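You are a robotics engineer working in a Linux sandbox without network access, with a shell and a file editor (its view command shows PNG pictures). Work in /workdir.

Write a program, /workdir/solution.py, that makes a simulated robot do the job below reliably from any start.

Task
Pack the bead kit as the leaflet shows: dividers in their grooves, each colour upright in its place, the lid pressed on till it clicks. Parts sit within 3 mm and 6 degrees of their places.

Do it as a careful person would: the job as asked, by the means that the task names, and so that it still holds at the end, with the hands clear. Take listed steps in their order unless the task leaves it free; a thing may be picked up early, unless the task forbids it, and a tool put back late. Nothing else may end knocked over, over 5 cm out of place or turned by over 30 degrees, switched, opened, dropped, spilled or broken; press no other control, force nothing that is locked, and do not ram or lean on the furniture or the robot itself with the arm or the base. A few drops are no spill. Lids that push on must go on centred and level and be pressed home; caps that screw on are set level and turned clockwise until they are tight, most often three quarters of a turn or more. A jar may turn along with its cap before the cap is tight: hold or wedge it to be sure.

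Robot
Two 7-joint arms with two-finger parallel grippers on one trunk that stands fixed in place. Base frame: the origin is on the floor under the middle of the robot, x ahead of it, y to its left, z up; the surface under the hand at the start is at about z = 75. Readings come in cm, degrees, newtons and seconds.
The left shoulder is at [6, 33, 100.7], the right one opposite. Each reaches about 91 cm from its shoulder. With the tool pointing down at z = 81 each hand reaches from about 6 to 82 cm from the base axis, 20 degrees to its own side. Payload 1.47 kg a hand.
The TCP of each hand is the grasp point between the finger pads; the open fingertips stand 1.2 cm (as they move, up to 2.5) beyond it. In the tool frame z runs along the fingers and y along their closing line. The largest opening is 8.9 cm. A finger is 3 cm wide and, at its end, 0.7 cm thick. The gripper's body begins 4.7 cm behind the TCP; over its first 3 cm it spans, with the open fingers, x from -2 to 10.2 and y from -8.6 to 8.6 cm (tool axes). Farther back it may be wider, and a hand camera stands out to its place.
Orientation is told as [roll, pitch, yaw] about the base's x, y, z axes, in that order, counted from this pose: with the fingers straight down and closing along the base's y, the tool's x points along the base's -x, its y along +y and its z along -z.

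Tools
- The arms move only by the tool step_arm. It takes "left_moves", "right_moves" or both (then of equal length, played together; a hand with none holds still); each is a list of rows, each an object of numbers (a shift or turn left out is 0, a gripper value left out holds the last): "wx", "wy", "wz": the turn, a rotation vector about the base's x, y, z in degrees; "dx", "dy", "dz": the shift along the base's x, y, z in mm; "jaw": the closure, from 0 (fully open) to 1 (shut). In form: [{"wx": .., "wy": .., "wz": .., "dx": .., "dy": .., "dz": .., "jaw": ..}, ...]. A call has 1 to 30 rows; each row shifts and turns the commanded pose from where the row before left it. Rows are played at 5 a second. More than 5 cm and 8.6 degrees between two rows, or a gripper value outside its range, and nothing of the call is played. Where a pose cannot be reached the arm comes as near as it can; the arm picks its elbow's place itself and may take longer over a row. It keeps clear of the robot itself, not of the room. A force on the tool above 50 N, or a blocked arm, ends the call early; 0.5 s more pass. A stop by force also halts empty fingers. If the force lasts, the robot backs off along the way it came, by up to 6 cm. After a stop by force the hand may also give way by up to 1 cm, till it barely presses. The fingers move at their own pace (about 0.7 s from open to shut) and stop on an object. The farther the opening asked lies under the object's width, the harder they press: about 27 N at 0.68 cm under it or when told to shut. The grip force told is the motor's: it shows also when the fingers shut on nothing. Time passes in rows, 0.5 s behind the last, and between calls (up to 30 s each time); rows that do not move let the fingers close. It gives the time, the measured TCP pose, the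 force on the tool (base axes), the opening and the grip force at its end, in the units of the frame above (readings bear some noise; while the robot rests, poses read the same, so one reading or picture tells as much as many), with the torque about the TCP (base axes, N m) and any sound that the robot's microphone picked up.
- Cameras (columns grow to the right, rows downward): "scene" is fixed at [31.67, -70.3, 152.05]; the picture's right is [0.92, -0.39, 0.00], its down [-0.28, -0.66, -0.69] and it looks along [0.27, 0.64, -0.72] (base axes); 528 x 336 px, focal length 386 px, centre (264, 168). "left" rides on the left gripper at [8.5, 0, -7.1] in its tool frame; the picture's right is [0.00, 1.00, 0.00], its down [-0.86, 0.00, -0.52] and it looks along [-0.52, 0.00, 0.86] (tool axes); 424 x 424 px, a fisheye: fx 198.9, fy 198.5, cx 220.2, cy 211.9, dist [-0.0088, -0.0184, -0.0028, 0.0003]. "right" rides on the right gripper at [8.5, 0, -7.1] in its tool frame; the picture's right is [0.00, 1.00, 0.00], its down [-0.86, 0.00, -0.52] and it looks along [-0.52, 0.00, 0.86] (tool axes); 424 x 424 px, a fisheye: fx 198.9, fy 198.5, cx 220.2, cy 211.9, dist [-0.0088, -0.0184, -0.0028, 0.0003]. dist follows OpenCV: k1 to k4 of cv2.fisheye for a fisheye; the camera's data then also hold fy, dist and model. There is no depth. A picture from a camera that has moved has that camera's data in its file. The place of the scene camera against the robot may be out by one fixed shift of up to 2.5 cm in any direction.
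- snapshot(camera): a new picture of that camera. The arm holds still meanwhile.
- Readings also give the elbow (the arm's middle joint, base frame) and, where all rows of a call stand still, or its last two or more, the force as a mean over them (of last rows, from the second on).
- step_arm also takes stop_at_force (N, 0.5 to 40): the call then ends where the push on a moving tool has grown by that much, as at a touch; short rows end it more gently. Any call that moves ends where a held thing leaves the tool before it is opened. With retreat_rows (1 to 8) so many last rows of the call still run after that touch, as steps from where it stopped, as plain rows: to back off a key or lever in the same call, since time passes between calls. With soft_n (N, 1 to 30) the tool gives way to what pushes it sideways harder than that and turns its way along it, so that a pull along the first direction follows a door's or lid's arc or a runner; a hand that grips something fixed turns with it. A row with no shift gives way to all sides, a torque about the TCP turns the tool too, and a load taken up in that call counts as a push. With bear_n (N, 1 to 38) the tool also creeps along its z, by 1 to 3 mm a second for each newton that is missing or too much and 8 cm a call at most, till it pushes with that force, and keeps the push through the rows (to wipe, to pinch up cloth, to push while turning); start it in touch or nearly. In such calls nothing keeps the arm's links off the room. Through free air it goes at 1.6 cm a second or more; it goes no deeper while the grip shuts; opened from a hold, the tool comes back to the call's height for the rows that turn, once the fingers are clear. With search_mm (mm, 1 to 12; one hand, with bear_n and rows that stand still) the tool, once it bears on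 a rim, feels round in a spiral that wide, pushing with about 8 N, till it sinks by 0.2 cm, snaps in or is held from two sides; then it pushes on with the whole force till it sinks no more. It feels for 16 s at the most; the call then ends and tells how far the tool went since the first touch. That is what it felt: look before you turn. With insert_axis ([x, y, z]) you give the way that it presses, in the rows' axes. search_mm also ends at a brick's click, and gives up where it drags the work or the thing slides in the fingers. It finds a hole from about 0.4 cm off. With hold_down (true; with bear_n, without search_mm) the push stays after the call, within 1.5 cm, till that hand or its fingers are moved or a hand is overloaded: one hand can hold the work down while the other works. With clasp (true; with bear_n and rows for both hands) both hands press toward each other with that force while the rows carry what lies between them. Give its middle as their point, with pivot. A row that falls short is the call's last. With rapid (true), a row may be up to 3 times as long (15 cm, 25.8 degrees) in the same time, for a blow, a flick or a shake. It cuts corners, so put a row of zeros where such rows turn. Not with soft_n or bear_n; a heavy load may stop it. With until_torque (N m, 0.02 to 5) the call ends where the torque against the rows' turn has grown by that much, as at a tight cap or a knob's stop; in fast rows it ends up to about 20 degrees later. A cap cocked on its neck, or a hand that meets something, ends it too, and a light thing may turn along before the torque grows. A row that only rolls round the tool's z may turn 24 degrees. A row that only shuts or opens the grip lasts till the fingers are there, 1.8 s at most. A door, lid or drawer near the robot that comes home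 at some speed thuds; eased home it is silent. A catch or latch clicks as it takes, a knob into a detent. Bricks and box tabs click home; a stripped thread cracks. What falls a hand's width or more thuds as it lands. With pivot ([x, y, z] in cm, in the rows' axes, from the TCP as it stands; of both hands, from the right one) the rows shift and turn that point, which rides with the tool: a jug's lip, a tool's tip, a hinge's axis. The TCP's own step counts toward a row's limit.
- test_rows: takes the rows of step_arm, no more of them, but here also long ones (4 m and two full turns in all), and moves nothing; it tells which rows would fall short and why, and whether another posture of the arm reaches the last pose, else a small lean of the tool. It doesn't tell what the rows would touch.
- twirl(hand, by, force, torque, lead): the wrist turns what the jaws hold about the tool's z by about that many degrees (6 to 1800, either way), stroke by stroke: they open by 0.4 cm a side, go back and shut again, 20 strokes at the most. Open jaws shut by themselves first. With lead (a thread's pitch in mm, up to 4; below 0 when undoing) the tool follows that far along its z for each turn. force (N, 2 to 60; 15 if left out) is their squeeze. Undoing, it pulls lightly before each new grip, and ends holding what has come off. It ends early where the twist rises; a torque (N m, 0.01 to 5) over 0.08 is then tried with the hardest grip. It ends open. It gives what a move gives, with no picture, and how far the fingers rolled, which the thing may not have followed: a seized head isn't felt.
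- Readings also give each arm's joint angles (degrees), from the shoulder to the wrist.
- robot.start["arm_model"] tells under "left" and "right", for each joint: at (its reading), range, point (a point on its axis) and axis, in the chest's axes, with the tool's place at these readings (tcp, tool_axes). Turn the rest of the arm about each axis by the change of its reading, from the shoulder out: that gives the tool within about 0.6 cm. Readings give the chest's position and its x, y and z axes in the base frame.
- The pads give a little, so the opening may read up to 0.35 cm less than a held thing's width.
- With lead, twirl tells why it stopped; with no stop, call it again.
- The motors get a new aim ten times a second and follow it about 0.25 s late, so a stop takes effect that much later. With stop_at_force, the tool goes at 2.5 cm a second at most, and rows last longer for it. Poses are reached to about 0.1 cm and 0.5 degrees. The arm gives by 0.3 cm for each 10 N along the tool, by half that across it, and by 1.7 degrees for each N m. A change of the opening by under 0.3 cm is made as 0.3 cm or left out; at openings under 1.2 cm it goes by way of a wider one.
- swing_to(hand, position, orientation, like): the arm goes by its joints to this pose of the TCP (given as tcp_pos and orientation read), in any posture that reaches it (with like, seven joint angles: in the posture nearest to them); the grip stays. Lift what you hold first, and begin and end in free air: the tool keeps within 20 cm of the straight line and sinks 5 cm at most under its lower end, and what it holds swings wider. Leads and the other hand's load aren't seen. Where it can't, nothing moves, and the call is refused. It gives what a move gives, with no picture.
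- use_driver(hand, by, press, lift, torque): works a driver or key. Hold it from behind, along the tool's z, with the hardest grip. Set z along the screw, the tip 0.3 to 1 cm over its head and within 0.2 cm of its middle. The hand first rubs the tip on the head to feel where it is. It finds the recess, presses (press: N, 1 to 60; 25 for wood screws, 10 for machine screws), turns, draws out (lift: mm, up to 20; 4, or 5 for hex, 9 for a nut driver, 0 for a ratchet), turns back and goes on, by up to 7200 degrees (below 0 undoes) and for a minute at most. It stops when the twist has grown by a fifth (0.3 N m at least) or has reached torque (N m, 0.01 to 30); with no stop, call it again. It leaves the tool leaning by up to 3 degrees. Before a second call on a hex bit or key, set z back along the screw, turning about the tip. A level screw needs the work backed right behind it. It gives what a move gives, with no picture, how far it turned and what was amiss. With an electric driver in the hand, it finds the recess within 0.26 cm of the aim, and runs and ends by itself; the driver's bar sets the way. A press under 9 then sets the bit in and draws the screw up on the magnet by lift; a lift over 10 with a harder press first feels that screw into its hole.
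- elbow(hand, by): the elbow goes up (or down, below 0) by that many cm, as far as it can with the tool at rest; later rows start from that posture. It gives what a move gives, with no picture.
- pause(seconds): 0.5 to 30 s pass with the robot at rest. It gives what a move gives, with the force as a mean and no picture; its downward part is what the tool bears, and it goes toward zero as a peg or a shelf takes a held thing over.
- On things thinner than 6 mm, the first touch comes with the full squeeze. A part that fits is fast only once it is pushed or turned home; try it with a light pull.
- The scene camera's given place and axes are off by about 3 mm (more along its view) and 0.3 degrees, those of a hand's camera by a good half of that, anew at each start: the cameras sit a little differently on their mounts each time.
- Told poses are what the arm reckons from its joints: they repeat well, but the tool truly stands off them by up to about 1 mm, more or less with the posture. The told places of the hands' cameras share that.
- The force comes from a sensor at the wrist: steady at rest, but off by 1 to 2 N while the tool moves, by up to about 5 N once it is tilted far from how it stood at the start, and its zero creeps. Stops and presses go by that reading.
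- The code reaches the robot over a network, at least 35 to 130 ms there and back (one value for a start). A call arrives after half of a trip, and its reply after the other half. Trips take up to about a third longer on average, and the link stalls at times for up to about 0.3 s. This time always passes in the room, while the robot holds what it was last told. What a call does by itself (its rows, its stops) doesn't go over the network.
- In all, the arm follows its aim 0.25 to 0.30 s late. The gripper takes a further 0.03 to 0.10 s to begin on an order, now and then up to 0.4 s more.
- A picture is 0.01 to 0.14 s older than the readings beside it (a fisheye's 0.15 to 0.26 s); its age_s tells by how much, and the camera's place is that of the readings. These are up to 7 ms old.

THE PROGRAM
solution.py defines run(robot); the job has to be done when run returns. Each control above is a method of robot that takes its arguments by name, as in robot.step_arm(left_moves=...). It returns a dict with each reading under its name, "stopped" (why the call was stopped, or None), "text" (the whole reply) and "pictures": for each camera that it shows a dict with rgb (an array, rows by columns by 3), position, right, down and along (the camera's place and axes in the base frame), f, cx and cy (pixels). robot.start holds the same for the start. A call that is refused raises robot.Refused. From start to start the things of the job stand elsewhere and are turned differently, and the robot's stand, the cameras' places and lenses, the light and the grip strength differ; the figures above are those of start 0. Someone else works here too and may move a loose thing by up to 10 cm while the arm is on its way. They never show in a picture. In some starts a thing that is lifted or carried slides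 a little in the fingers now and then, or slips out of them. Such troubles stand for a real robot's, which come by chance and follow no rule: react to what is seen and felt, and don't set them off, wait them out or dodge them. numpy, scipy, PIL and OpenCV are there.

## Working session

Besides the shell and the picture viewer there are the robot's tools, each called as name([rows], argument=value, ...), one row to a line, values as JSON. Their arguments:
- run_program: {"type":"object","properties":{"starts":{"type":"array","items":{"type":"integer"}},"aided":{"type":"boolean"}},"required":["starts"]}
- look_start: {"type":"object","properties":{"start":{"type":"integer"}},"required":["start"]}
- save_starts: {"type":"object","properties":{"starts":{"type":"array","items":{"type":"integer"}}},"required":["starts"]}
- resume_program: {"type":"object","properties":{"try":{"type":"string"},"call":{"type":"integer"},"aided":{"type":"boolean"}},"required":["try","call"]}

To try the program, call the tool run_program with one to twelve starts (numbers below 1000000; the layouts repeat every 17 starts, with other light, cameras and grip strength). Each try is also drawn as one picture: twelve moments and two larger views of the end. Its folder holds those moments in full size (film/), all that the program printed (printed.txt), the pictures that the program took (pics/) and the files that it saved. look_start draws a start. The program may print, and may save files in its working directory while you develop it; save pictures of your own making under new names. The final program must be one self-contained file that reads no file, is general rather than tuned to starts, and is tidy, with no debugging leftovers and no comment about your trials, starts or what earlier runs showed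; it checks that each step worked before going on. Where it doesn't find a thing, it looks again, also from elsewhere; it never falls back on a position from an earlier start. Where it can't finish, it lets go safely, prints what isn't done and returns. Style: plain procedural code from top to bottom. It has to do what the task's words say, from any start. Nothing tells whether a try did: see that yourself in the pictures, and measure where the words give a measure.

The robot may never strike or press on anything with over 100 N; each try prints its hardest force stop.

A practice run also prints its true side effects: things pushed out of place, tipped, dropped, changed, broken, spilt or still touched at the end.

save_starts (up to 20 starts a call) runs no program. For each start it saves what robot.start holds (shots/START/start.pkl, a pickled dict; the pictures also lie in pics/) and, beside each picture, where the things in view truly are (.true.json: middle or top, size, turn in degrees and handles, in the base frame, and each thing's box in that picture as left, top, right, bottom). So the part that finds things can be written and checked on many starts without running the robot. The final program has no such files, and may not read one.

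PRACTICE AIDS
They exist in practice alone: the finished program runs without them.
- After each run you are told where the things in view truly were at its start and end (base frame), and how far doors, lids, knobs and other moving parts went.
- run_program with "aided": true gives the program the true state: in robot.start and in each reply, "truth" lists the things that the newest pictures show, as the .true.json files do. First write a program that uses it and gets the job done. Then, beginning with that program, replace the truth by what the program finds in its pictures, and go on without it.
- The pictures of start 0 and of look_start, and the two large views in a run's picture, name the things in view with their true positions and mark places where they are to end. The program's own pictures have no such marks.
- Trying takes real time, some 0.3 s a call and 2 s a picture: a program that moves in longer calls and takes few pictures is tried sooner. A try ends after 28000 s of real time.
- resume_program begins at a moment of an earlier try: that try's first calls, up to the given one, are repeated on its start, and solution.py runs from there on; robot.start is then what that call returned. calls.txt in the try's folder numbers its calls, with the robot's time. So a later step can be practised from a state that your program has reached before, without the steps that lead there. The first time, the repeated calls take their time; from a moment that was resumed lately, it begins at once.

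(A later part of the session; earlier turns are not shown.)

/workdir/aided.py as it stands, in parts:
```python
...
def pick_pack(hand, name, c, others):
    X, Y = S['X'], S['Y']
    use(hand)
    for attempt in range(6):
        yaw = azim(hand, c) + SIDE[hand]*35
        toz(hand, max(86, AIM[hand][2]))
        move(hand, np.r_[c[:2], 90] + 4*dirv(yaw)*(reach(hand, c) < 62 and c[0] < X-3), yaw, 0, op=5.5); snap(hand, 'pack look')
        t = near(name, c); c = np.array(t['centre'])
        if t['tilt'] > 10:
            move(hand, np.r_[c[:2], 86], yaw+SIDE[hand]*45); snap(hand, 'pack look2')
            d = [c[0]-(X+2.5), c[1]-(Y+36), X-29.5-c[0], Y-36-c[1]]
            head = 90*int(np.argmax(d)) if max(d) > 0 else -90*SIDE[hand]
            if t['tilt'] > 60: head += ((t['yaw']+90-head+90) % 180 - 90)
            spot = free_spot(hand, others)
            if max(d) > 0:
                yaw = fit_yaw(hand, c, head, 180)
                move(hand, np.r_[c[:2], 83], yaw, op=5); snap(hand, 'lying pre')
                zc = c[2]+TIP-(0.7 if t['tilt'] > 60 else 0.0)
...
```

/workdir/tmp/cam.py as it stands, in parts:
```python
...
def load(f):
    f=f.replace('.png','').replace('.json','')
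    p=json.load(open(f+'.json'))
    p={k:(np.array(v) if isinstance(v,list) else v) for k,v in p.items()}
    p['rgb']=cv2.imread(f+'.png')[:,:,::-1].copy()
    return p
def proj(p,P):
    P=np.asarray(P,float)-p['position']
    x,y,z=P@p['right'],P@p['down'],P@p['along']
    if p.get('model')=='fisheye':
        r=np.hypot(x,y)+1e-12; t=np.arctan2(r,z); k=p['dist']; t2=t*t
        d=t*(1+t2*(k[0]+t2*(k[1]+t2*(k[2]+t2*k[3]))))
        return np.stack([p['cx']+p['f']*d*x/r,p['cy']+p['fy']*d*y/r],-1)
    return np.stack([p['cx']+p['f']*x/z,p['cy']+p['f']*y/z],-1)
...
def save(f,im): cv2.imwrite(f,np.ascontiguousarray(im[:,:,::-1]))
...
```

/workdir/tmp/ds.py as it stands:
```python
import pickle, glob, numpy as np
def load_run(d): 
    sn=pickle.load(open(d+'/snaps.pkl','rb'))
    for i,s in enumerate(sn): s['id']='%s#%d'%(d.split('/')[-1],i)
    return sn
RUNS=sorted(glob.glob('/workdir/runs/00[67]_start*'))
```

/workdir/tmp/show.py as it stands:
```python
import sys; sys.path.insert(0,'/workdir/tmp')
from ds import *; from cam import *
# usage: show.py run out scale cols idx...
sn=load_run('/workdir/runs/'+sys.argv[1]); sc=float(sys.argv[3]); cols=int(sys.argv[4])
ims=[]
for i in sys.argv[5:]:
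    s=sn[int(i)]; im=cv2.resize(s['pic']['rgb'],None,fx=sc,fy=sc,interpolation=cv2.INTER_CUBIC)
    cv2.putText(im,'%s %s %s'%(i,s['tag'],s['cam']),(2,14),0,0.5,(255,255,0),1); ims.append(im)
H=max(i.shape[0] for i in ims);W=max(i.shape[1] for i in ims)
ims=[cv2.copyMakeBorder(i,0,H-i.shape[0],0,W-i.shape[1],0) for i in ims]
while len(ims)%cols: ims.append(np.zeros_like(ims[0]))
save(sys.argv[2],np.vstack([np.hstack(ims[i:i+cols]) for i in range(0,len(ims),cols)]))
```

```bash
cd /workdir; cat > tmp/leafs.py <<'E'
import cv2,numpy as np
# approximate centre of the FROM ABOVE panel in the 0.75-scale montage -> full px
loc={0:(302,132),2:(1066,103),3:(1454,122),5:(612,297),6:(1106,385),7:(1331,322),8:(294,671),9:(678,668),10:(1060,627),11:(1463,645),12:(303,912),14:(1156,926),15:(1298,813),4:(262,366)}
out=[]
for i,(x,y) in loc.items():
    im=cv2.imread(f'shots/{i}/pics/000_scene.png')
    x=int((x-396*(i%4))/0.75); y=int((y-252*(i//4))/0.75)
    im=cv2.copyMakeBorder(im,40,40,40,40,0)[y+10:y+70,x+5:x+75]
    im=cv2.resize(im,None,fx=5,fy=5,interpolation=cv2.INTER_CUBIC); cv2.putText(im,str(i),(2,16),0,0.6,(0,255,255),2); out.append(im)
out.append(np.zeros_like(out[0]))
cv2.imwrite('tmp/a.png',np.vstack([np.hstack(out[i:i+5]) for i in range(0,15,5)]))
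E
python tmp/leafs.py
```

```text
(no output)
```

View /workdir/tmp/a.png

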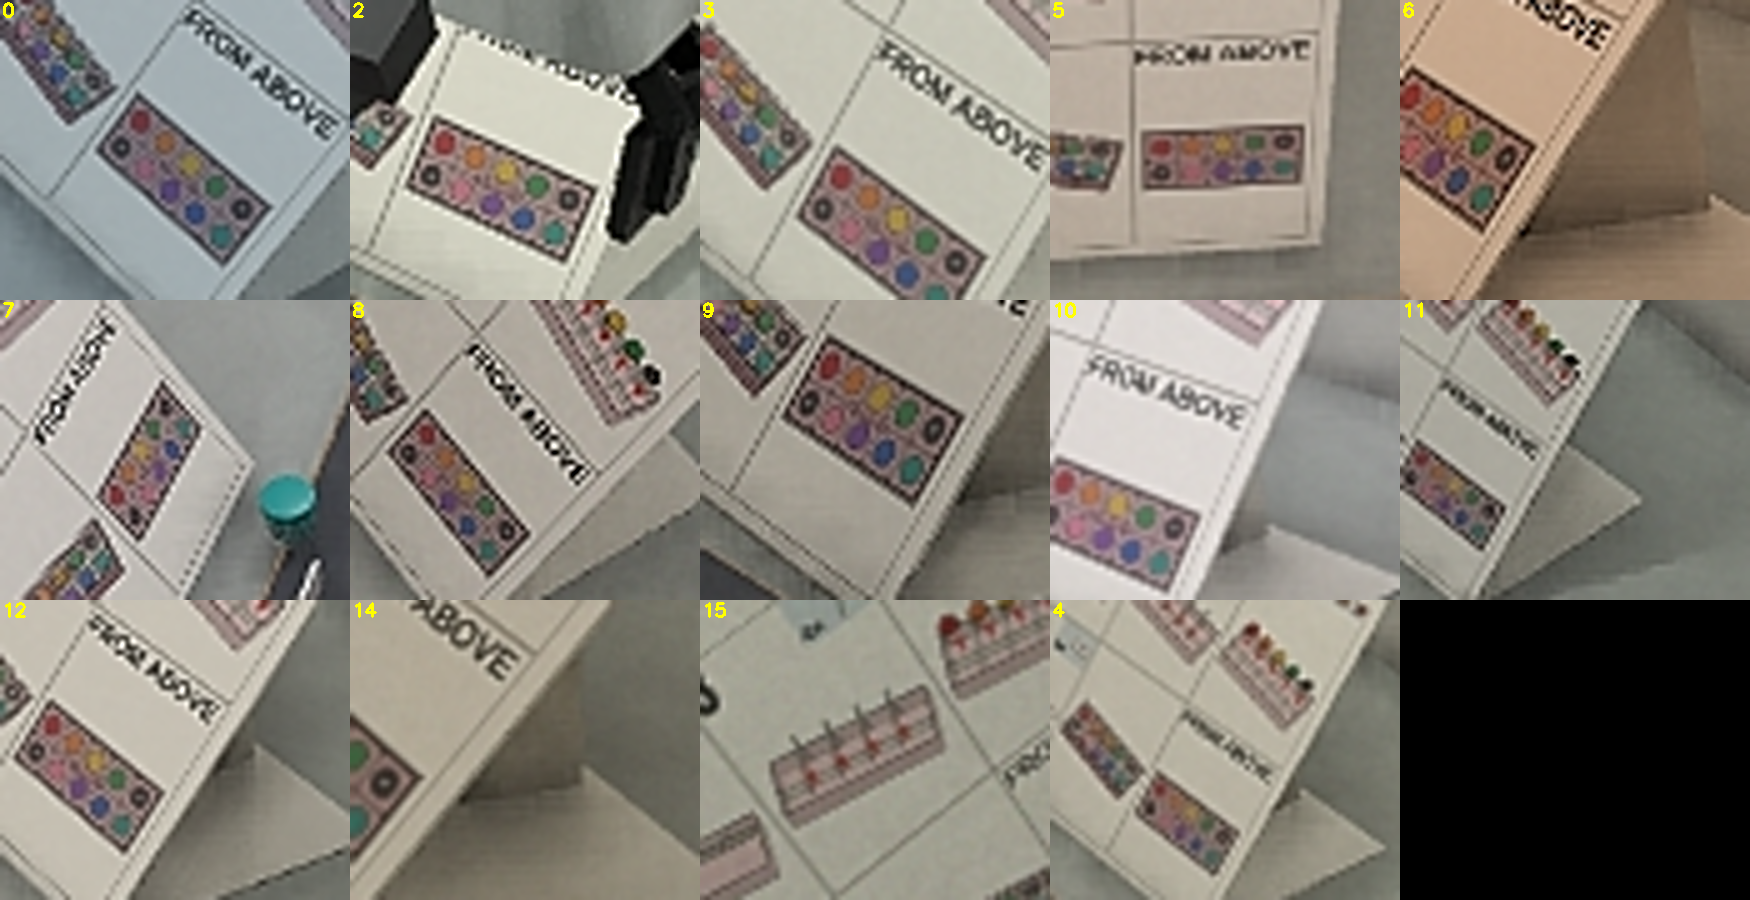

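```bash
cd /workdir; python tmp/show.py 007_start4 tmp/b.png 2.0 2 7 9 26 51
```

```text
(no output)
```

View /workdir/tmp/b.png

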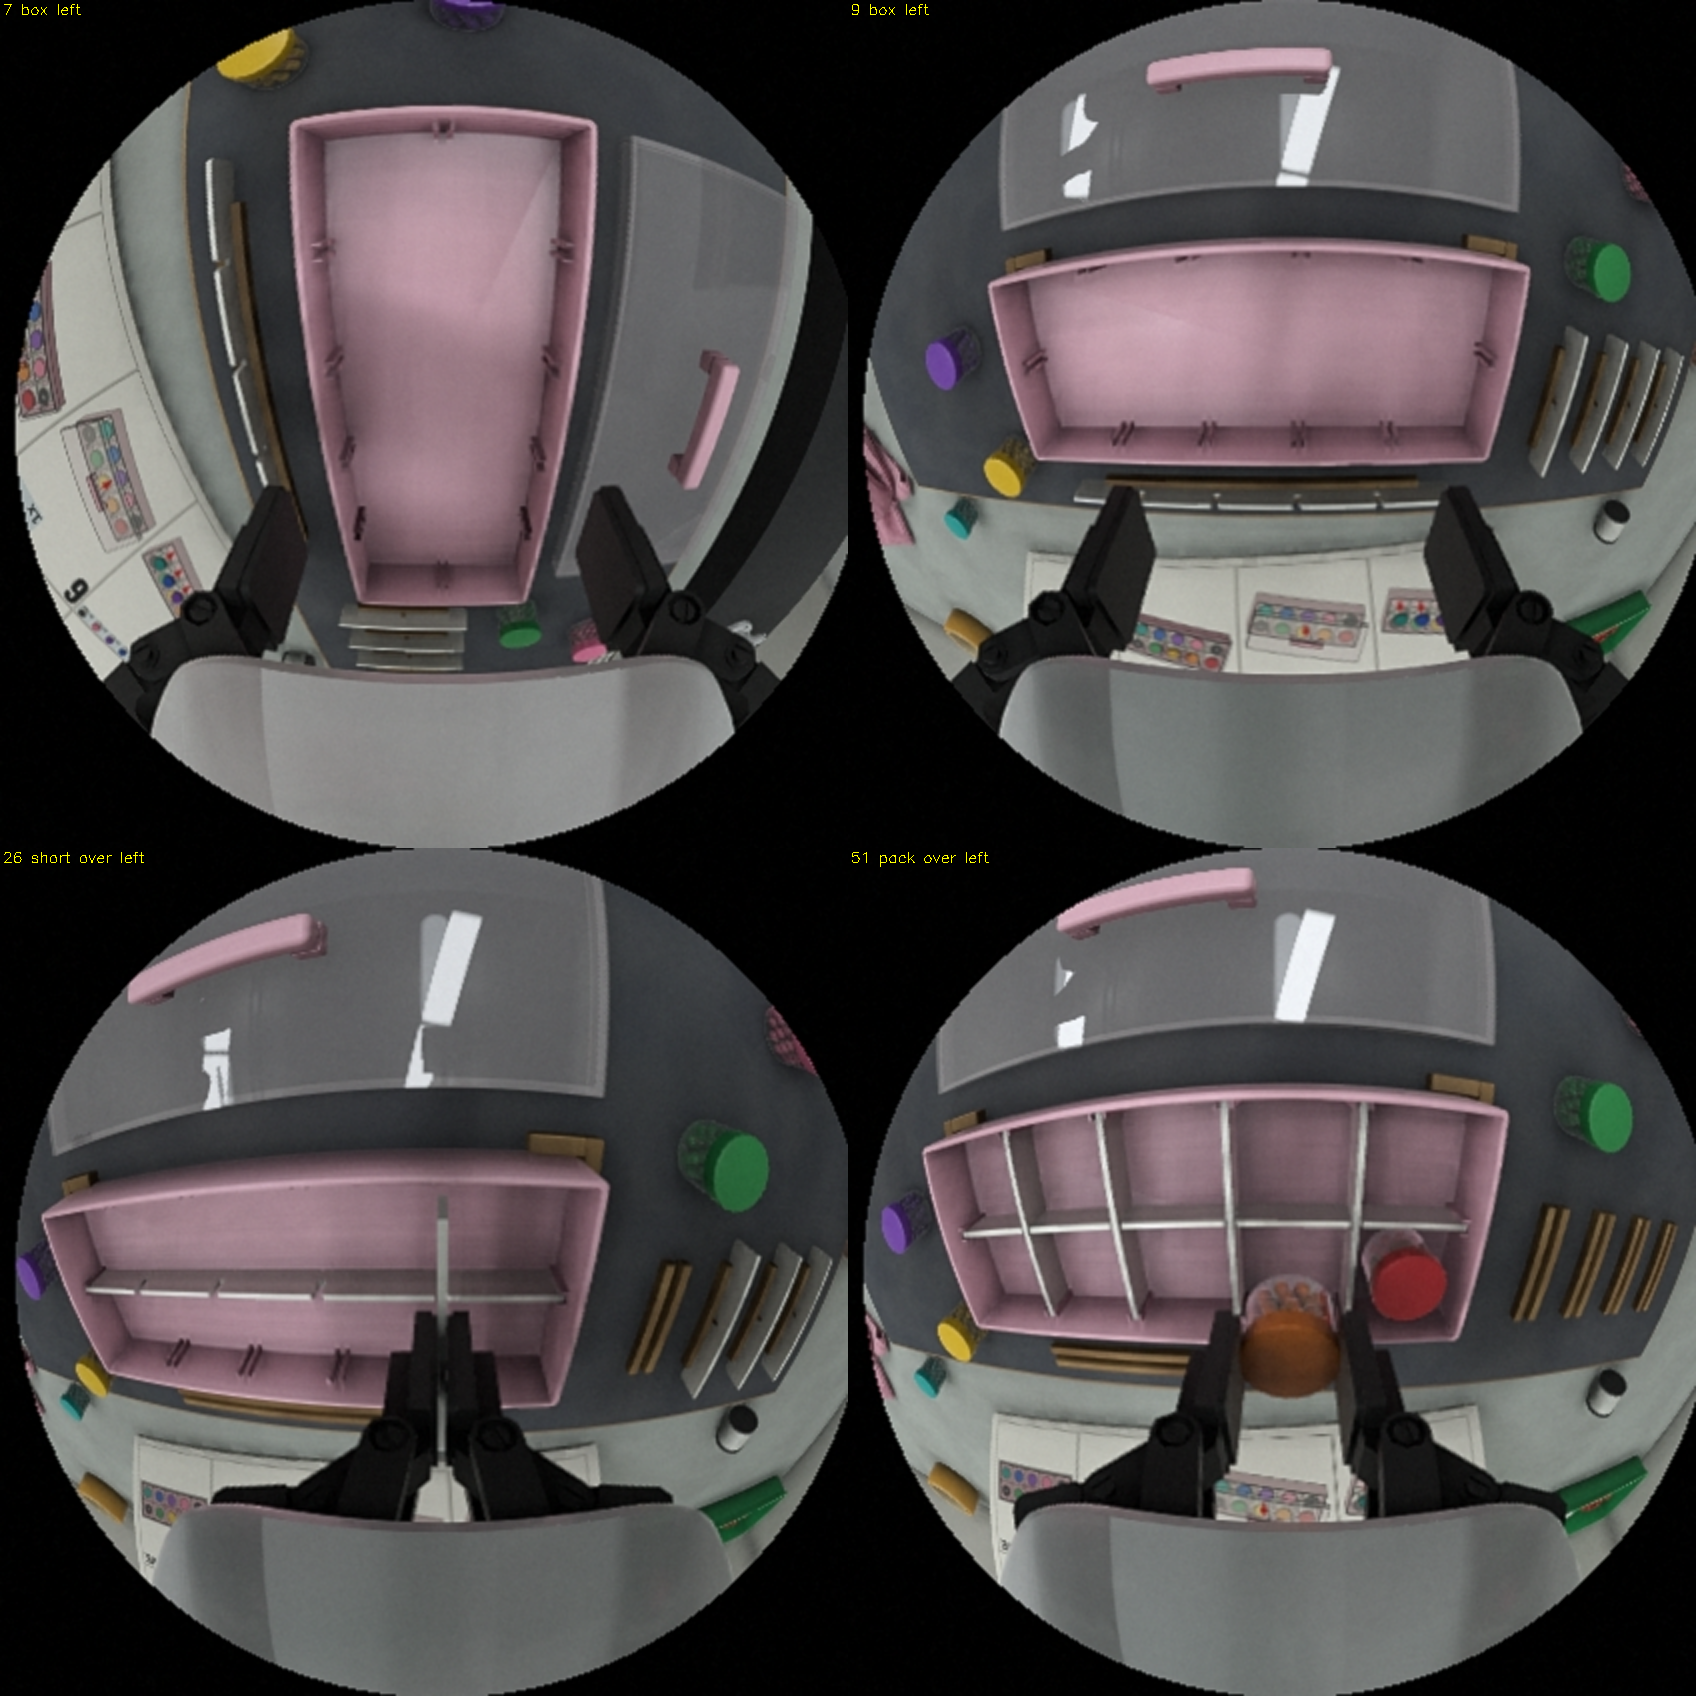

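```bash
cd /workdir; cat > tmp/boxfit.py <<'E'
import sys; sys.path.insert(0,'/workdir/tmp')
from ds import *; from cam import *
from scipy.optimize import least_squares
from scipy.ndimage import map_coordinates, gaussian_filter1d
from scipy.spatial.transform import Rotation as Rot
def prep(p):
    return {k:(np.array(v,float) if k!='rgb' and not isinstance(v,str) and v is not None else v) for k,v in p.items()}
def adj(p,e):
    A=np.array([p['right'],p['down'],p['along']]); q=dict(p)
    q['position']=p['position']+e[:3]@A
    B=Rot.from_rotvec(e[3:6],degrees=True).as_matrix().T@A
    q['right'],q['down'],q['along']=B; return q
def sample(img,uv):
    uv=uv.astype(np.float32); sh=uv.shape[:-1]
    return np.stack([map_coordinates(img[...,c].astype(np.float32),[uv[...,1].ravel(),uv[...,0].ravel()],order=1,mode='nearest').reshape(sh) for c in range(3)],-1)
def outline(a,b,z):
    P=[];N=[]
    for s in (-1,1):
        for t in np.linspace(-a+.8,a-.8,40): P.append((s*b,t,z)); N.append((s,0,0))
        for t in np.linspace(-b+.8,b-.8,24): P.append((t,s*a,z)); N.append((0,s,0))
    return np.array(P),np.array(N,float)
def place(P,q,move=1):
    c,s=np.cos(np.radians(q[2])),np.sin(np.radians(q[2]))
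    return P@np.array([[c,s,0],[-s,c,0],[0,0,1]])+move*np.array([q[0],q[1],0])
def rim_edges(p,q,reach=6,dims=(12.55,5.2,79.85),sil=True):
    P,N=outline(*dims); W=place(P,q); M=place(N,q,0)
    uv=proj(p,W); T=np.cross(M,[0,0,1]); t=proj(p,W+.05*T)-uv; n=np.c_[t[:,1],-t[:,0]]; n/=np.linalg.norm(n,axis=1,keepdims=True)
    n*=np.sign(((proj(p,W+.05*M)-uv)*n).sum(1))[:,None]
    s=np.arange(-reach-3,reach+3.01,.25)
    C=sample(p['rgb'],uv[:,None]+s[:,None]*n[:,None])
    v=(C[...,0]+C[...,2])/2; g=-gaussian_filter1d(v,2.5,axis=1,order=1)*4
    pink=(C[...,0]+C[...,2])/2-C[...,1]
    g2=g*(np.roll(pink,7,1)>0.06*np.roll(v,7,1)); g2[:,:12]=0; g2[:,-12:]=0
    i=g2.argmax(1); k=np.arange(len(i)); i=np.clip(i,12,len(s)-13)
    d=s[i]+.25*(g[k,i-1]-g[k,i+1])/(2*(g[k,i-1]-2*g[k,i]+g[k,i+1])-1e-9).clip(None,-1e-6)
    inside=((p['position']-W)*M).sum(1)<0.3
    ok=(g2[k,i]>8)&(np.hypot(*(uv-[p['cx'],p['cy']]).T)<200)&(np.abs(d)<reach)
    if sil: ok&=inside&(v[k,i+10]<0.62*v[k,i-6])&(v[k,i+10]>0.13*v[k,i-6])
    return np.flatnonzero(ok),(uv+d[:,None]*n)[ok],n[ok],inside[ok]
def resid(p,q,E,dims):
    P,_=outline(*dims); return ((proj(p,place(P[E[0]],q))-E[1])*E[2]).sum(1)
def fitbox(p,q,dims=(12.55,5.2,79.85),**kw):
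    for reach in (8,4,2.5):
        E=rim_edges(p,q,reach,dims,**kw)
        r=least_squares(lambda q:resid(p,q,E,dims),q,loss='cauchy',f_scale=.4); q=r.x
    return q,E,r.fun
if __name__=='__main__':
    for d in RUNS:
        sn=load_run(d); X,Y,_=[t for t in sn[0]['truth'] if 'long' in t['name']][0]['centre']
        for cam in ('left','right'):
            ps=[prep(s['pic']) for s in sn if s['tag']=='box' and s['cam']==cam]
            q0=np.array([X-9.5,Y,0]); F=[fitbox(p,q0) for p in ps]
            print(d[-11:],cam,' '.join('%s n%d s%.2f'%(np.round(f[0]-q0,2),len(f[2]),np.median(np.abs(f[2]))*1.5) for f in F))
            def fun(x): return np.concatenate([resid(adj(p,x[3:9]),x[:3],f[1],x[9:12]) for p,f in zip(ps,F)]+[x[3:6]/.17*.5,x[6:9]/.17*.5])
            r=least_squares(fun,np.r_[q0,np.zeros(6),12.55,5.2,79.85],loss='cauchy',f_scale=.4)
            print('      box',np.round(r.x[:3]-q0,3),'cam',np.round(r.x[3:9],3),'dims',np.round(r.x[9:],3),'s %.2f'%(np.median(np.abs(r.fun))*1.5))
E
python tmp/boxfit.py
```

```text
/006_start1 left [-0.2   0.17 -0.25] n112 s0.43 [0.   0.3  0.07] n81 s0.20 [0.13 0.2  0.03] n68 s0.11 [-0.13 -0.04  0.32] n67 s0.11
      box [0.056 0.041 2.357] cam [-0.664 -0.149 -0.043 -0.419  1.719 -1.751] dims [12.401  5.162 79.707] s 0.26
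/006_start1 right [-0.02  0.33  0.05] n128 s0.25 [-0.02  0.29 -0.05] n128 s0.35 [0.14 0.2  0.07] n76 s0.12 [-0.21  0.2  -0.24] n88 s0.32
      box [-0.018  0.149 -0.153] cam [ 0.027  0.224  0.004  0.035 -0.102  0.092] dims [12.5    5.19  79.942] s 0.20
/007_start0 left [ 0.29  0.08 -0.11] n128 s0.83 [ 0.2  -0.   -0.03] n128 s0.16 [ 0.13  0.08 -0.06] n88 s0.20 [ 0.14  0.08 -0.01] n88 s0.23
      box [ 0.075 -0.056 -0.478] cam [ 0.136 -0.339 -0.024 -0.031 -0.051  0.451] dims [13.013  5.405 79.128] s 0.20
/007_start0 right [0.2  0.15 0.26] n116 s0.48 [ 0.33 -0.17 -0.09] n85 s0.19 [0.19 0.11 0.11] n75 s0.09 [-0.16  0.05 -0.07] n64 s0.04
      box [ 0.009 -0.019 -2.077] cam [ 0.207  0.434  0.026  0.02  -1.477  1.741] dims [12.399  5.164 80.454] s 0.21
007_start11 left [ 0.03  0.   -0.  ] n128 s0.61 [-0.03  0.    0.09] n128 s0.57 [-0.06 -0.09  0.11] n78 s0.14 [0.07 0.19 0.23] n88 s0.21
      box [ 0.042  0.1   -1.287] cam [ 0.147  0.04   0.056  0.042 -0.784  1.161] dims [12.608  5.228 79.848] s 0.18
007_start11 right [-0.06  0.18 -0.04] n128 s0.33 [-0.03  0.14 -0.19] n128 s0.43 [ 0.13  0.15 -0.12] n83 s0.12 [ 0.06  0.26 -0.04] n124 s0.22
      box [0.03  0.123 0.077] cam [ 0.03   0.066  0.021  0.237  0.169 -0.032] dims [12.737  5.299 79.431] s 0.17
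007_start14 left [ 0.11 -0.08 -0.14] n128 s0.60 [ 0.01 -0.07  0.03] n128 s0.67 [-0.04 -0.12 -0.03] n73 s0.10 [ 0.25 -0.09  0.16] n88 s0.18
      box [ 0.069 -0.106 -0.29 ] cam [-0.057 -0.025 -0.08  -0.101  0.178  0.477] dims [12.514  5.198 80.092] s 0.22
007_start14 right [-0.09  0.21  0.06] n128 s0.19 [-0.1   0.19  0.09] n128 s0.45 [0.16 0.21 0.18] n77 s0.08 [-0.37 -0.04  0.13] n88 s0.20
      box [-0.054 -0.029  0.228] cam [ 0.012  0.304  0.019  0.024  0.1   -0.108] dims [12.545  5.204 79.919] s 0.21
007_start15 left [-0.01  0.1   0.08] n128 s0.45 [-0.    0.13  0.14] n128 s1.02 [0.07 0.19 0.06] n77 s0.11 [-0.18 -0.11  0.22] n88 s0.18
      box [-0.097  0.07  -1.011] cam [ 0.189 -0.099 -0.015 -0.051 -0.569  0.951] dims [12.666  5.256 79.469] s 0.15
007_start15 right [-0.18  0.13 -0.01] n128 s1.04 [-0.28  0.06  0.05] n126 s0.48 [-0.29  0.19  0.08] n76 s0.10 [-0.03  0.06  0.09] n88 s0.25
      box [-0.18   0.05   0.712] cam [ 0.034 -0.077 -0.091  0.11   0.244 -0.628] dims [12.805  5.306 79.695] s 0.20
/007_start4 left [-0.05  0.14 -0.23] n128 s0.65 [ 0.05  0.26 -0.06] n108 s0.27 [ 0.12  0.2  -0.17] n70 s0.10 [-0.08 -0.13 -0.05] n72 s0.16
      box [0.013 0.017 0.353] cam [-0.178 -0.187 -0.033 -0.134  0.405 -0.344] dims [12.554  5.21  79.506] s 0.23
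/007_start4 right [ 0.06  0.13 -0.16] n89 s0.19 [ 0.14  0.44 -0.15] n63 s0.13 [ 0.15 -0.54 -0.  ] n64 s0.09 [-0.18  0.28 -0.04] n64 s0.20
      box [-0.055 -0.099 -0.168] cam [-0.013 -0.261 -0.036  0.095  0.015  0.135] dims [12.522  5.21  79.207] s 0.12
/007_start5 left [ 0.11 -0.18 -0.25] n128 s0.51 [ 0.1  -0.2  -0.21] n128 s0.55 [ 0.07 -0.1  -0.21] n77 s0.10 [-0.19 -0.14  0.01] n88 s0.33
      box [-0.083 -0.031 -0.295] cam [ 0.189  0.095  0.092  0.066 -0.045  0.091] dims [12.634  5.237 79.801] s 0.19
/007_start5 right [-0.19  0.09 -0.03] n128 s0.71 [-0.06  0.63 -0.36] n89 s0.26 [ 0.23  0.06 -0.2 ] n75 s0.10 [-0.4   0.09 -0.18] n87 s0.21
      box [-0.045  0.019 -0.559] cam [ 0.205  0.129  0.057 -0.065 -0.372  0.233] dims [12.556  5.202 79.609] s 0.20
/007_start8 left [ 0.03  0.09 -0.17] n128 s0.21 [ 0.02  0.13 -0.13] n128 s0.16 [ 0.03  0.14 -0.05] n77 s0.07 [-0.05  0.02 -0.03] n88 s0.27
      box [-0.012  0.101 -0.138] cam [0.016 0.08  0.056 0.082 0.049 0.04 ] dims [12.433  5.168 79.918] s 0.15
/007_start8 right [-0.2  0.1  0. ] n128 s0.11 [-0.17  0.09  0.01] n128 s0.22 [-0.06  0.08 -0.12] n77 s0.10 [-0.33 -0.12 -0.06] n88 s0.14
      box [-0.141 -0.068 -0.328] cam [ 0.054  0.262  0.044  0.169 -0.085  0.305] dims [12.518  5.187 79.965] s 0.13
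```

```bash
cd /workdir; cat > tmp/t1.py <<'E'
import sys; sys.path.insert(0,'/workdir/tmp')
from boxfit import *
ims=[]
for d in RUNS[:6]:
    sn=load_run(d)
    for tag,cam in (('long over',None),('short over',None),('box','left')):
        s=[s for s in sn if s['tag']==tag][-1 if tag=='box' else 0]
        im=s['pic']['rgb'][205:285,170:270] if tag!='box' else s['pic']['rgb'][225:305,90:190]
        im=np.clip(255*(im/255.)**.6,0,255).astype(np.uint8)
        ims.append(cv2.resize(im,None,fx=3,fy=3,interpolation=cv2.INTER_CUBIC))
save('tmp/a.png',np.hstack([np.vstack(ims[i:i+3]) for i in range(0,len(ims),3)]))
E
python tmp/t1.py
```

```text
(no output)
```

View /workdir/tmp/a.png

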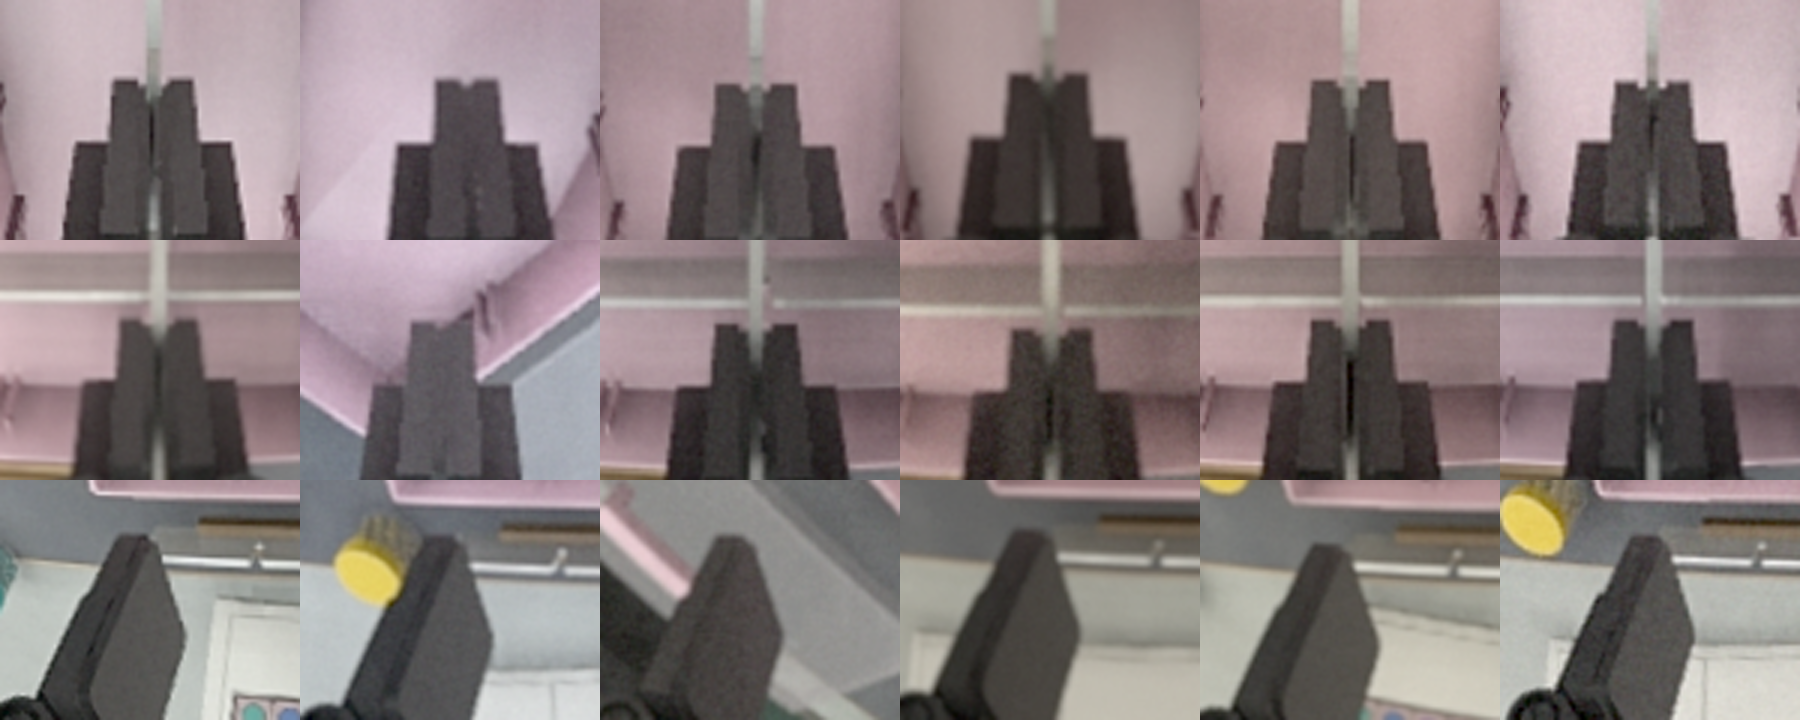

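```bash
cd /workdir; cat > tmp/t2.py <<'E'
import sys; sys.path.insert(0,'/workdir/tmp')
from boxfit import *
import boxfit
def tool(s): return np.array(s['pos']),Rot.from_euler('xyz',s['ori'],degrees=True).as_matrix()@np.diag([-1,1,-1.])
def tips(s):
    im=s['pic']['rgb'][...,0].astype(np.float32)
    # side edges rows 238..250, top edge
    prof=im[240:250].mean(0); g=gaussian_filter1d(np.interp(np.arange(190,250,.1),np.arange(424),prof),6,order=1)
    x=np.arange(190,250,.1)
    l=x[np.argmin(np.where(x<216,g,0))]; r=x[np.argmax(np.where(x>225,g,0))]
    cols=[int(round(l+3)),int(round(l+4)),int(round(l+5)),int(round(l+6)),int(round(r-3)),int(round(r-4)),int(round(r-5)),int(round(r-6))]
    y=np.arange(227,240,.1); g=gaussian_filter1d(np.interp(y,np.arange(424),im[:,cols].mean(1)),6,order=1)
    return np.array([(l+r)/2,y[np.argmin(g)]]),r-l
dims=(12.555,5.205,79.8)
for d in RUNS:
    sn=load_run(d); X,Y,_=[t for t in sn[0]['truth'] if 'long' in t['name']][0]['centre']
    for cam in ('left','right'):
        ps=[prep(s['pic']) for s in sn if s['tag']=='box' and s['cam']==cam]
        q0=np.array([X-9.5,Y,0]); F=[fitbox(p,q0,dims) for p in ps]
        def fun(x): return np.concatenate([resid(adj(p,x[3:9]),x[:3],f[1],dims) for p,f in zip(ps,F)]+[x[3:6]/.12*1,x[6:9]/.12*1])
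        def rho(z):
            return z
        r=least_squares(fun,np.r_[q0,np.zeros(6)],loss='soft_l1',f_scale=.6)
        out=''
        for s in [s for s in sn if s['tag'] in('long over','short over') and s['cam']==cam and s['op']>.1][:2]:
            p=prep(s['pic']); o,R=tool(s); uv,w=tips(s); T=o+R@[1.5,0,2.46]
            out+=' | raw %s cal %s w %.1f'%(np.round(uv-proj(p,T),2),np.round(uv-proj(adj(p,r.x[3:9]),T),2),w)
        print(d[-8:],cam[0],'box',np.round(r.x[:3]-q0,2),'cam',np.round(r.x[3:9],2),'s %.2f'%(np.median(np.abs(r.fun))*1.5),out)
E
python tmp/t2.py
```

```text
6_start1 l box [-0.01  0.06  0.55] cam [-0.23 -0.06 -0.3  -0.32  0.42 -0.37] s 0.43  | raw [3.56 1.35] cal [1.28 1.92] w 29.0 | raw [3.42 1.69] cal [1.15 2.25] w 28.9
6_start1 r box [-0.03  0.15 -0.05] cam [-0.01  0.13  0.06 -0.02 -0.02  0.02] s 0.22  | raw [-0.46 -1.59] cal [-0.64  0.57] w 29.2
7_start0 l box [ 0.07  0.01 -0.08] cam [ 0.12 -0.06  0.11 -0.06  0.05  0.07] s 0.30  | raw [-2.9   1.31] cal [-0.65  0.31] w 28.8 | raw [-2.74  1.26] cal [-0.5   0.26] w 28.8
7_start0 r box [-0.03 -0.01 -0.92] cam [-0.15  0.09  0.38 -0.01 -0.37  0.88] s 0.36 
_start11 l box [ 0.07  0.09 -0.35] cam [-0.07 -0.01  0.16  0.02 -0.1   0.45] s 0.24  | raw [0.97 3.33] cal [-0.71  2.88] w 29.1 | raw [2.82 3.72] cal [1.18 3.26] w 29.9
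_start11 r box [ 0.07  0.08 -0.01] cam [ 0.09  0.15 -0.    0.04  0.1   0.01] s 0.29 
_start14 l box [ 0.06 -0.11 -0.26] cam [-0.03 -0.18  0.12 -0.1   0.11  0.41] s 0.23  | raw [-0.94  4.74] cal [-1.14  1.87] w 28.9 | raw [-0.56  4.2 ] cal [-0.76  1.33] w 29.0
_start14 r box [-0.05 -0.02  0.12] cam [ 0.04  0.23  0.11  0.    0.03 -0.02] s 0.22  | raw [-0.43 -0.31] cal [0.35 3.46] w 29.4
_start15 l box [-0.07  0.06 -0.26] cam [ 0.01  0.05 -0.15 -0.05 -0.03  0.38] s 0.25  | raw [0.1 2.3] cal [0.01 3.46] w 28.6 | raw [-0.09  0.85] cal [-0.18  2.02] w 29.1
_start15 r box [-0.14  0.04  0.26] cam [ 0.14 -0.06  0.14  0.07 -0.02 -0.27] s 0.32 
7_start4 l box [-0.01  0.02 -0.09] cam [-0.06 -0.06 -0.27 -0.19  0.06 -0.01] s 0.26  | raw [0.23 0.91] cal [-0.55  1.06] w 29.0 | raw [0.3  1.05] cal [-0.48  1.2 ] w 28.9
7_start4 r box [-0.07 -0.08 -0.11] cam [-0.02  0.02 -0.53  0.03  0.01  0.05] s 0.14  | raw [-1.65  2.2 ] cal [-1.89  3.16] w 27.6
7_start5 l box [-0.07 -0.03 -0.21] cam [0.16 0.09 0.2  0.06 0.01 0.02] s 0.23  | raw [-2.18  1.21] cal [0.56 2.18] w 28.9 | raw [-2.1   0.71] cal [0.63 1.65] w 29.9
7_start5 r box [-0.06  0.02 -0.23] cam [ 0.11  0.24 -0.1  -0.02 -0.08 -0.  ] s 0.24 
7_start8 l box [-0.03  0.1  -0.12] cam [ 0.04 -0.01 -0.    0.01  0.03  0.02] s 0.20  | raw [0.68 3.17] cal [1.46 2.97] w 28.0 | raw [0.82 1.99] cal [1.6  1.79] w 29.3
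7_start8 r box [-0.15 -0.07 -0.11] cam [0.02 0.17 0.13 0.12 0.02 0.12] s 0.15 
```

```bash
cd /workdir; cat > tmp/t3.py <<'E'
import sys; sys.path.insert(0,'/workdir/tmp')
from boxfit import *
exec(open('tmp/t2.py').read().split("dims=(")[0].split("import boxfit")[1])
dims=(12.555,5.205,79.8)
for d in RUNS:
    sn=load_run(d); X,Y,_=[t for t in sn[0]['truth'] if 'long' in t['name']][0]['centre']
    for cam in ('left','right'):
        out=''
        for s in [s for s in sn if s['tag'] in('long over','short over') and s['cam']==cam and s['op']>.1]:
            p=prep(s['pic']); o,R=tool(s); uv,w=tips(s); T=o+R@[1.5,0,2.46]
            out+=' %s%s'%(np.round(uv,1),np.round(proj(p,T),1))
        print(d[-8:],cam[0],out)
        ps=[prep(s['pic']) for s in sn if s['tag']=='box' and s['cam']==cam]
        q0=np.array([X-9.5,Y,0]); F=[fitbox(p,q0,dims) for p in ps]
        for p,f in zip(ps[:2],F):
            if len(f[2])<120: continue
            r=least_squares(lambda x: resid(adj(p,x),q0,f[1],dims),np.zeros(6),loss='soft_l1',f_scale=.4)
            print('     pnp',np.round(r.x,2),'s %.2f'%(np.median(np.abs(r.fun))*1.5))
p=prep(sn[7]['pic']); print({k:v for k,v in p.items() if k!='rgb'})
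E
python tmp/t3.py
```

```text
6_start1 l  [222.7 230.9][219.1 229.6] [222.6 230.8][219.2 229.1] [222.6 230.8][219.1 229. ] [222.7 230.9][219.4 229.2]
     pnp [-0.3  -0.07 -0.31 -0.39  0.39  0.01] s 0.16
6_start1 r  [220.8 230.9][221.3 232.5]
     pnp [ 0.05  0.3   0.16  0.02 -0.09  0.01] s 0.13
     pnp [ 0.04  0.3   0.14  0.11 -0.06 -0.11] s 0.14
7_start0 l  [216.9 231.3][219.8 230. ] [216.9 231.3][219.6 230. ]
     pnp [ 0.1  -0.12  0.26 -0.11  0.35  0.1 ] s 0.14
     pnp [0.15 0.07 0.05 0.21 0.13 0.04] s 0.13
7_start0 r 
_start11 l  [221.6 232.4][220.7 229.1] [221.5 232.5][218.7 228.8] [221.6 232.5][219.6 228.7] [221.6 232.5][219.6 229.1] [221.5 232.5][219.2 229.1]
     pnp [-0.13 -0.13  0.13 -0.04  0.37  0.28] s 0.15
     pnp [-0.02 -0.04  0.1   0.12 -0.05  0.09] s 0.11
_start11 r 
     pnp [-0.03  0.27  0.09  0.22  0.21  0.08] s 0.12
     pnp [ 0.07  0.29  0.01  0.18 -0.03 -0.06] s 0.10
_start14 l  [219.9 234.1][220.9 229.4] [220.  234.1][220.6 229.9] [219.9 234.1][220.8 229.5] [219.9 234.1][220.3 229.3]
     pnp [-0.02 -0.18  0.15 -0.31  0.33  0.25] s 0.14
     pnp [-0.04 -0.12  0.17 -0.14  0.35  0.31] s 0.12
_start14 r  [218.9 228.9][219.3 229.2]
     pnp [-0.04  0.14  0.08 -0.13  0.28  0.26] s 0.15
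     pnp [ 0.15  0.22  0.09  0.1  -0.19 -0.04] s 0.09
_start15 l  [219.7 231.2][219.6 228.9] [219.7 231.2][219.8 230.4] [219.7 231.2][219.6 230.3] [219.7 231.2][219.8 230.6] [219.7 231.2][219.6 229.8]
     pnp [-0.07 -0.03 -0.13 -0.07  0.13  0.15] s 0.12
     pnp [-0.02  0.04 -0.19 -0.01 -0.17  0.02] s 0.11
_start15 r 
     pnp [ 0.18 -0.04  0.29  0.18  0.18  0.  ] s 0.11
     pnp [0.26 0.06 0.13 0.26 0.08 0.09] s 0.10
7_start4 l  [220.8 231.2][220.6 230.3] [220.7 231.1][220.4 230.1] [220.8 231.2][220.4 230.4] [220.8 231.2][220.6 230.4]
     pnp [-0.1  -0.02 -0.19 -0.11  0.19 -0.21] s 0.13
7_start4 r  [220.3 231.6][222.  229.4]
7_start5 l  [218.  230.5][220.2 229.3] [218.  230.5][220.2 229.8] [217.9 230.4][219.7 229.9] [218.  230.6][220.2 229.9] [218.  230.5][219.5 230.1]
     pnp [ 0.06  0.14  0.24  0.2   0.19 -0.19] s 0.10
     pnp [ 0.06  0.14  0.19  0.1   0.14 -0.16] s 0.12
7_start5 r 
     pnp [ 0.02  0.31 -0.1   0.06  0.36  0.01] s 0.17
7_start8 l  [220.2 232.4][219.5 229.2] [220.1 232.4][219.3 230.4] [220.2 232.4][219.6 231. ]
     pnp [-0.08 -0.13 -0.06 -0.13  0.3  -0.01] s 0.17
     pnp [-0.01 -0.1  -0.05  0.06  0.11 -0.08] s 0.09
7_start8 r 
     pnp [0.16 0.15 0.11 0.19 0.07 0.05] s 0.09
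     pnp [0.16 0.16 0.09 0.28 0.04 0.03] s 0.10
{'position': array([58.89, -3.53, 93.15]), 'right': array([-1.0e+00,  2.2e-03,  2.0e-04]), 'down': array([0.002 , 0.8565, 0.5161]), 'along': array([ 0.001 ,  0.5161, -0.8565]), 'f': array(198.9), 'cx': array(220.2), 'cy': array(211.9), 'fy': array(198.5), 'dist': array([-0.0088, -0.0184, -0.0028,  0.0003]), 'model': 'fisheye', 'age_s': array(0.168)}
```

```bash
cd /workdir
cat > tmp/t4.py <<'E'
import sys; sys.path.insert(0,'/workdir/tmp')
from boxfit import *
ims=[];seen=set()
for d in RUNS:
    sn=load_run(d)
    for s in sn:
        if s['tag'] not in ('pack look','pack look2') : continue
        p=prep(s['pic']); c=[t for t in s['truth'] if 'pack' in t['name'] or 'reel' in t['name']]
        if not c: continue
        t=min(c,key=lambda t:np.linalg.norm(np.subtract(t['centre'][:2],s['pos'][:2])))
        if not(t['tilt']>5 or 'reel' in t['name']): continue
        u,v=proj(p,t['centre']).astype(int)
        if min(u,v)<42 or max(u,v)>380: continue
        im=cv2.resize(p['rgb'][v-42:v+42,u-42:u+42],None,fx=2.3,fy=2.3,interpolation=cv2.INTER_CUBIC)
        cv2.putText(im,'%s t%d z%.1f'%(s['id'][9:],t['tilt'],t['centre'][2]),(2,12),0,0.42,(255,255,0),1); ims.append(im)
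print(len(ims)); ims=ims[:72]
while len(ims)%9: ims.append(np.zeros_like(ims[0]))
save('tmp/a.png',np.vstack([np.hstack(ims[i:i+9]) for i in range(0,len(ims),9)]))
E
python tmp/t4.py; python -c "
import pickle,numpy as np
from scipy.spatial.transform import Rotation as Rot
for i in range(0,17,3):
    s=pickle.load(open(f'shots/{i}/start.pkl','rb'))
    for h in ('left','right'):
        R=Rot.from_euler('xyz',s[h+'_orientation'],degrees=True).as_matrix()@np.diag([-1,1,-1.]); p=s['pictures'][h]
        print(i,h,np.round((np.array(p['position'])-s[h+'_tcp_pos'])@R,2),np.round(np.array(p['along'])@R,4),s[h+'_tcp_pos'],s[h+'_orientation'])
"
```

```text
52
0 left [ 8.56  0.03 -7.08] [-5.166e-01 -7.000e-04  8.562e-01] [45.52, 8.43, 101.89] [0.0, 0.0, 0.1]
0 right [ 8.61  0.02 -7.01] [-5.153e-01 -5.000e-04  8.570e-01] [41.67, -20.27, 107.01] [0.0, -0.1, 0.0]
3 left [ 8.48  0.02 -7.09] [-0.5169  0.0018  0.8561] [44.54, 12.61, 104.3] [0.0, 0.0, 0.0]
3 right [ 8.51  0.11 -6.97] [-0.5177  0.0019  0.8556] [41.69, -20.09, 106.62] [0.0, 0.0, 0.0]
6 left [ 8.48 -0.04 -7.11] [-0.5175 -0.0013  0.8557] [42.95, 31.72, 100.24] [0.0, 0.0, 0.0]
6 right [ 8.44 -0.01 -6.98] [-0.5174 -0.0012  0.8557] [46.08, -4.25, 101.58] [0.1, 0.0, -0.1]
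9 left [ 8.57  0.05 -7.1 ] [-5.183e-01  3.000e-04  8.552e-01] [43.38, 16.1, 103.08] [0.0, 0.0, 0.0]
9 right [ 8.62  0.03 -6.96] [-0.5184  0.0012  0.8552] [36.37, -14.51, 110.28] [0.0, 0.0, 0.0]
12 left [ 8.44  0.02 -7.09] [-5.155e-01  2.000e-04  8.568e-01] [38.68, 5.79, 110.91] [-0.1, 0.0, 0.1]
12 right [ 8.45  0.08 -7.  ] [-5.161e-01 -3.000e-04  8.565e-01] [41.27, -20.91, 105.86] [0.0, 0.0, 0.0]
15 left [ 8.55  0.05 -7.11] [-5.167e-01  2.000e-04  8.561e-01] [34.59, 18.31, 111.22] [0.0, 0.0, 0.1]
15 right [ 8.65  0.   -7.02] [-5.165e-01  4.000e-04  8.563e-01] [41.49, -20.5, 104.29] [0.0, -0.1, 0.0]
```

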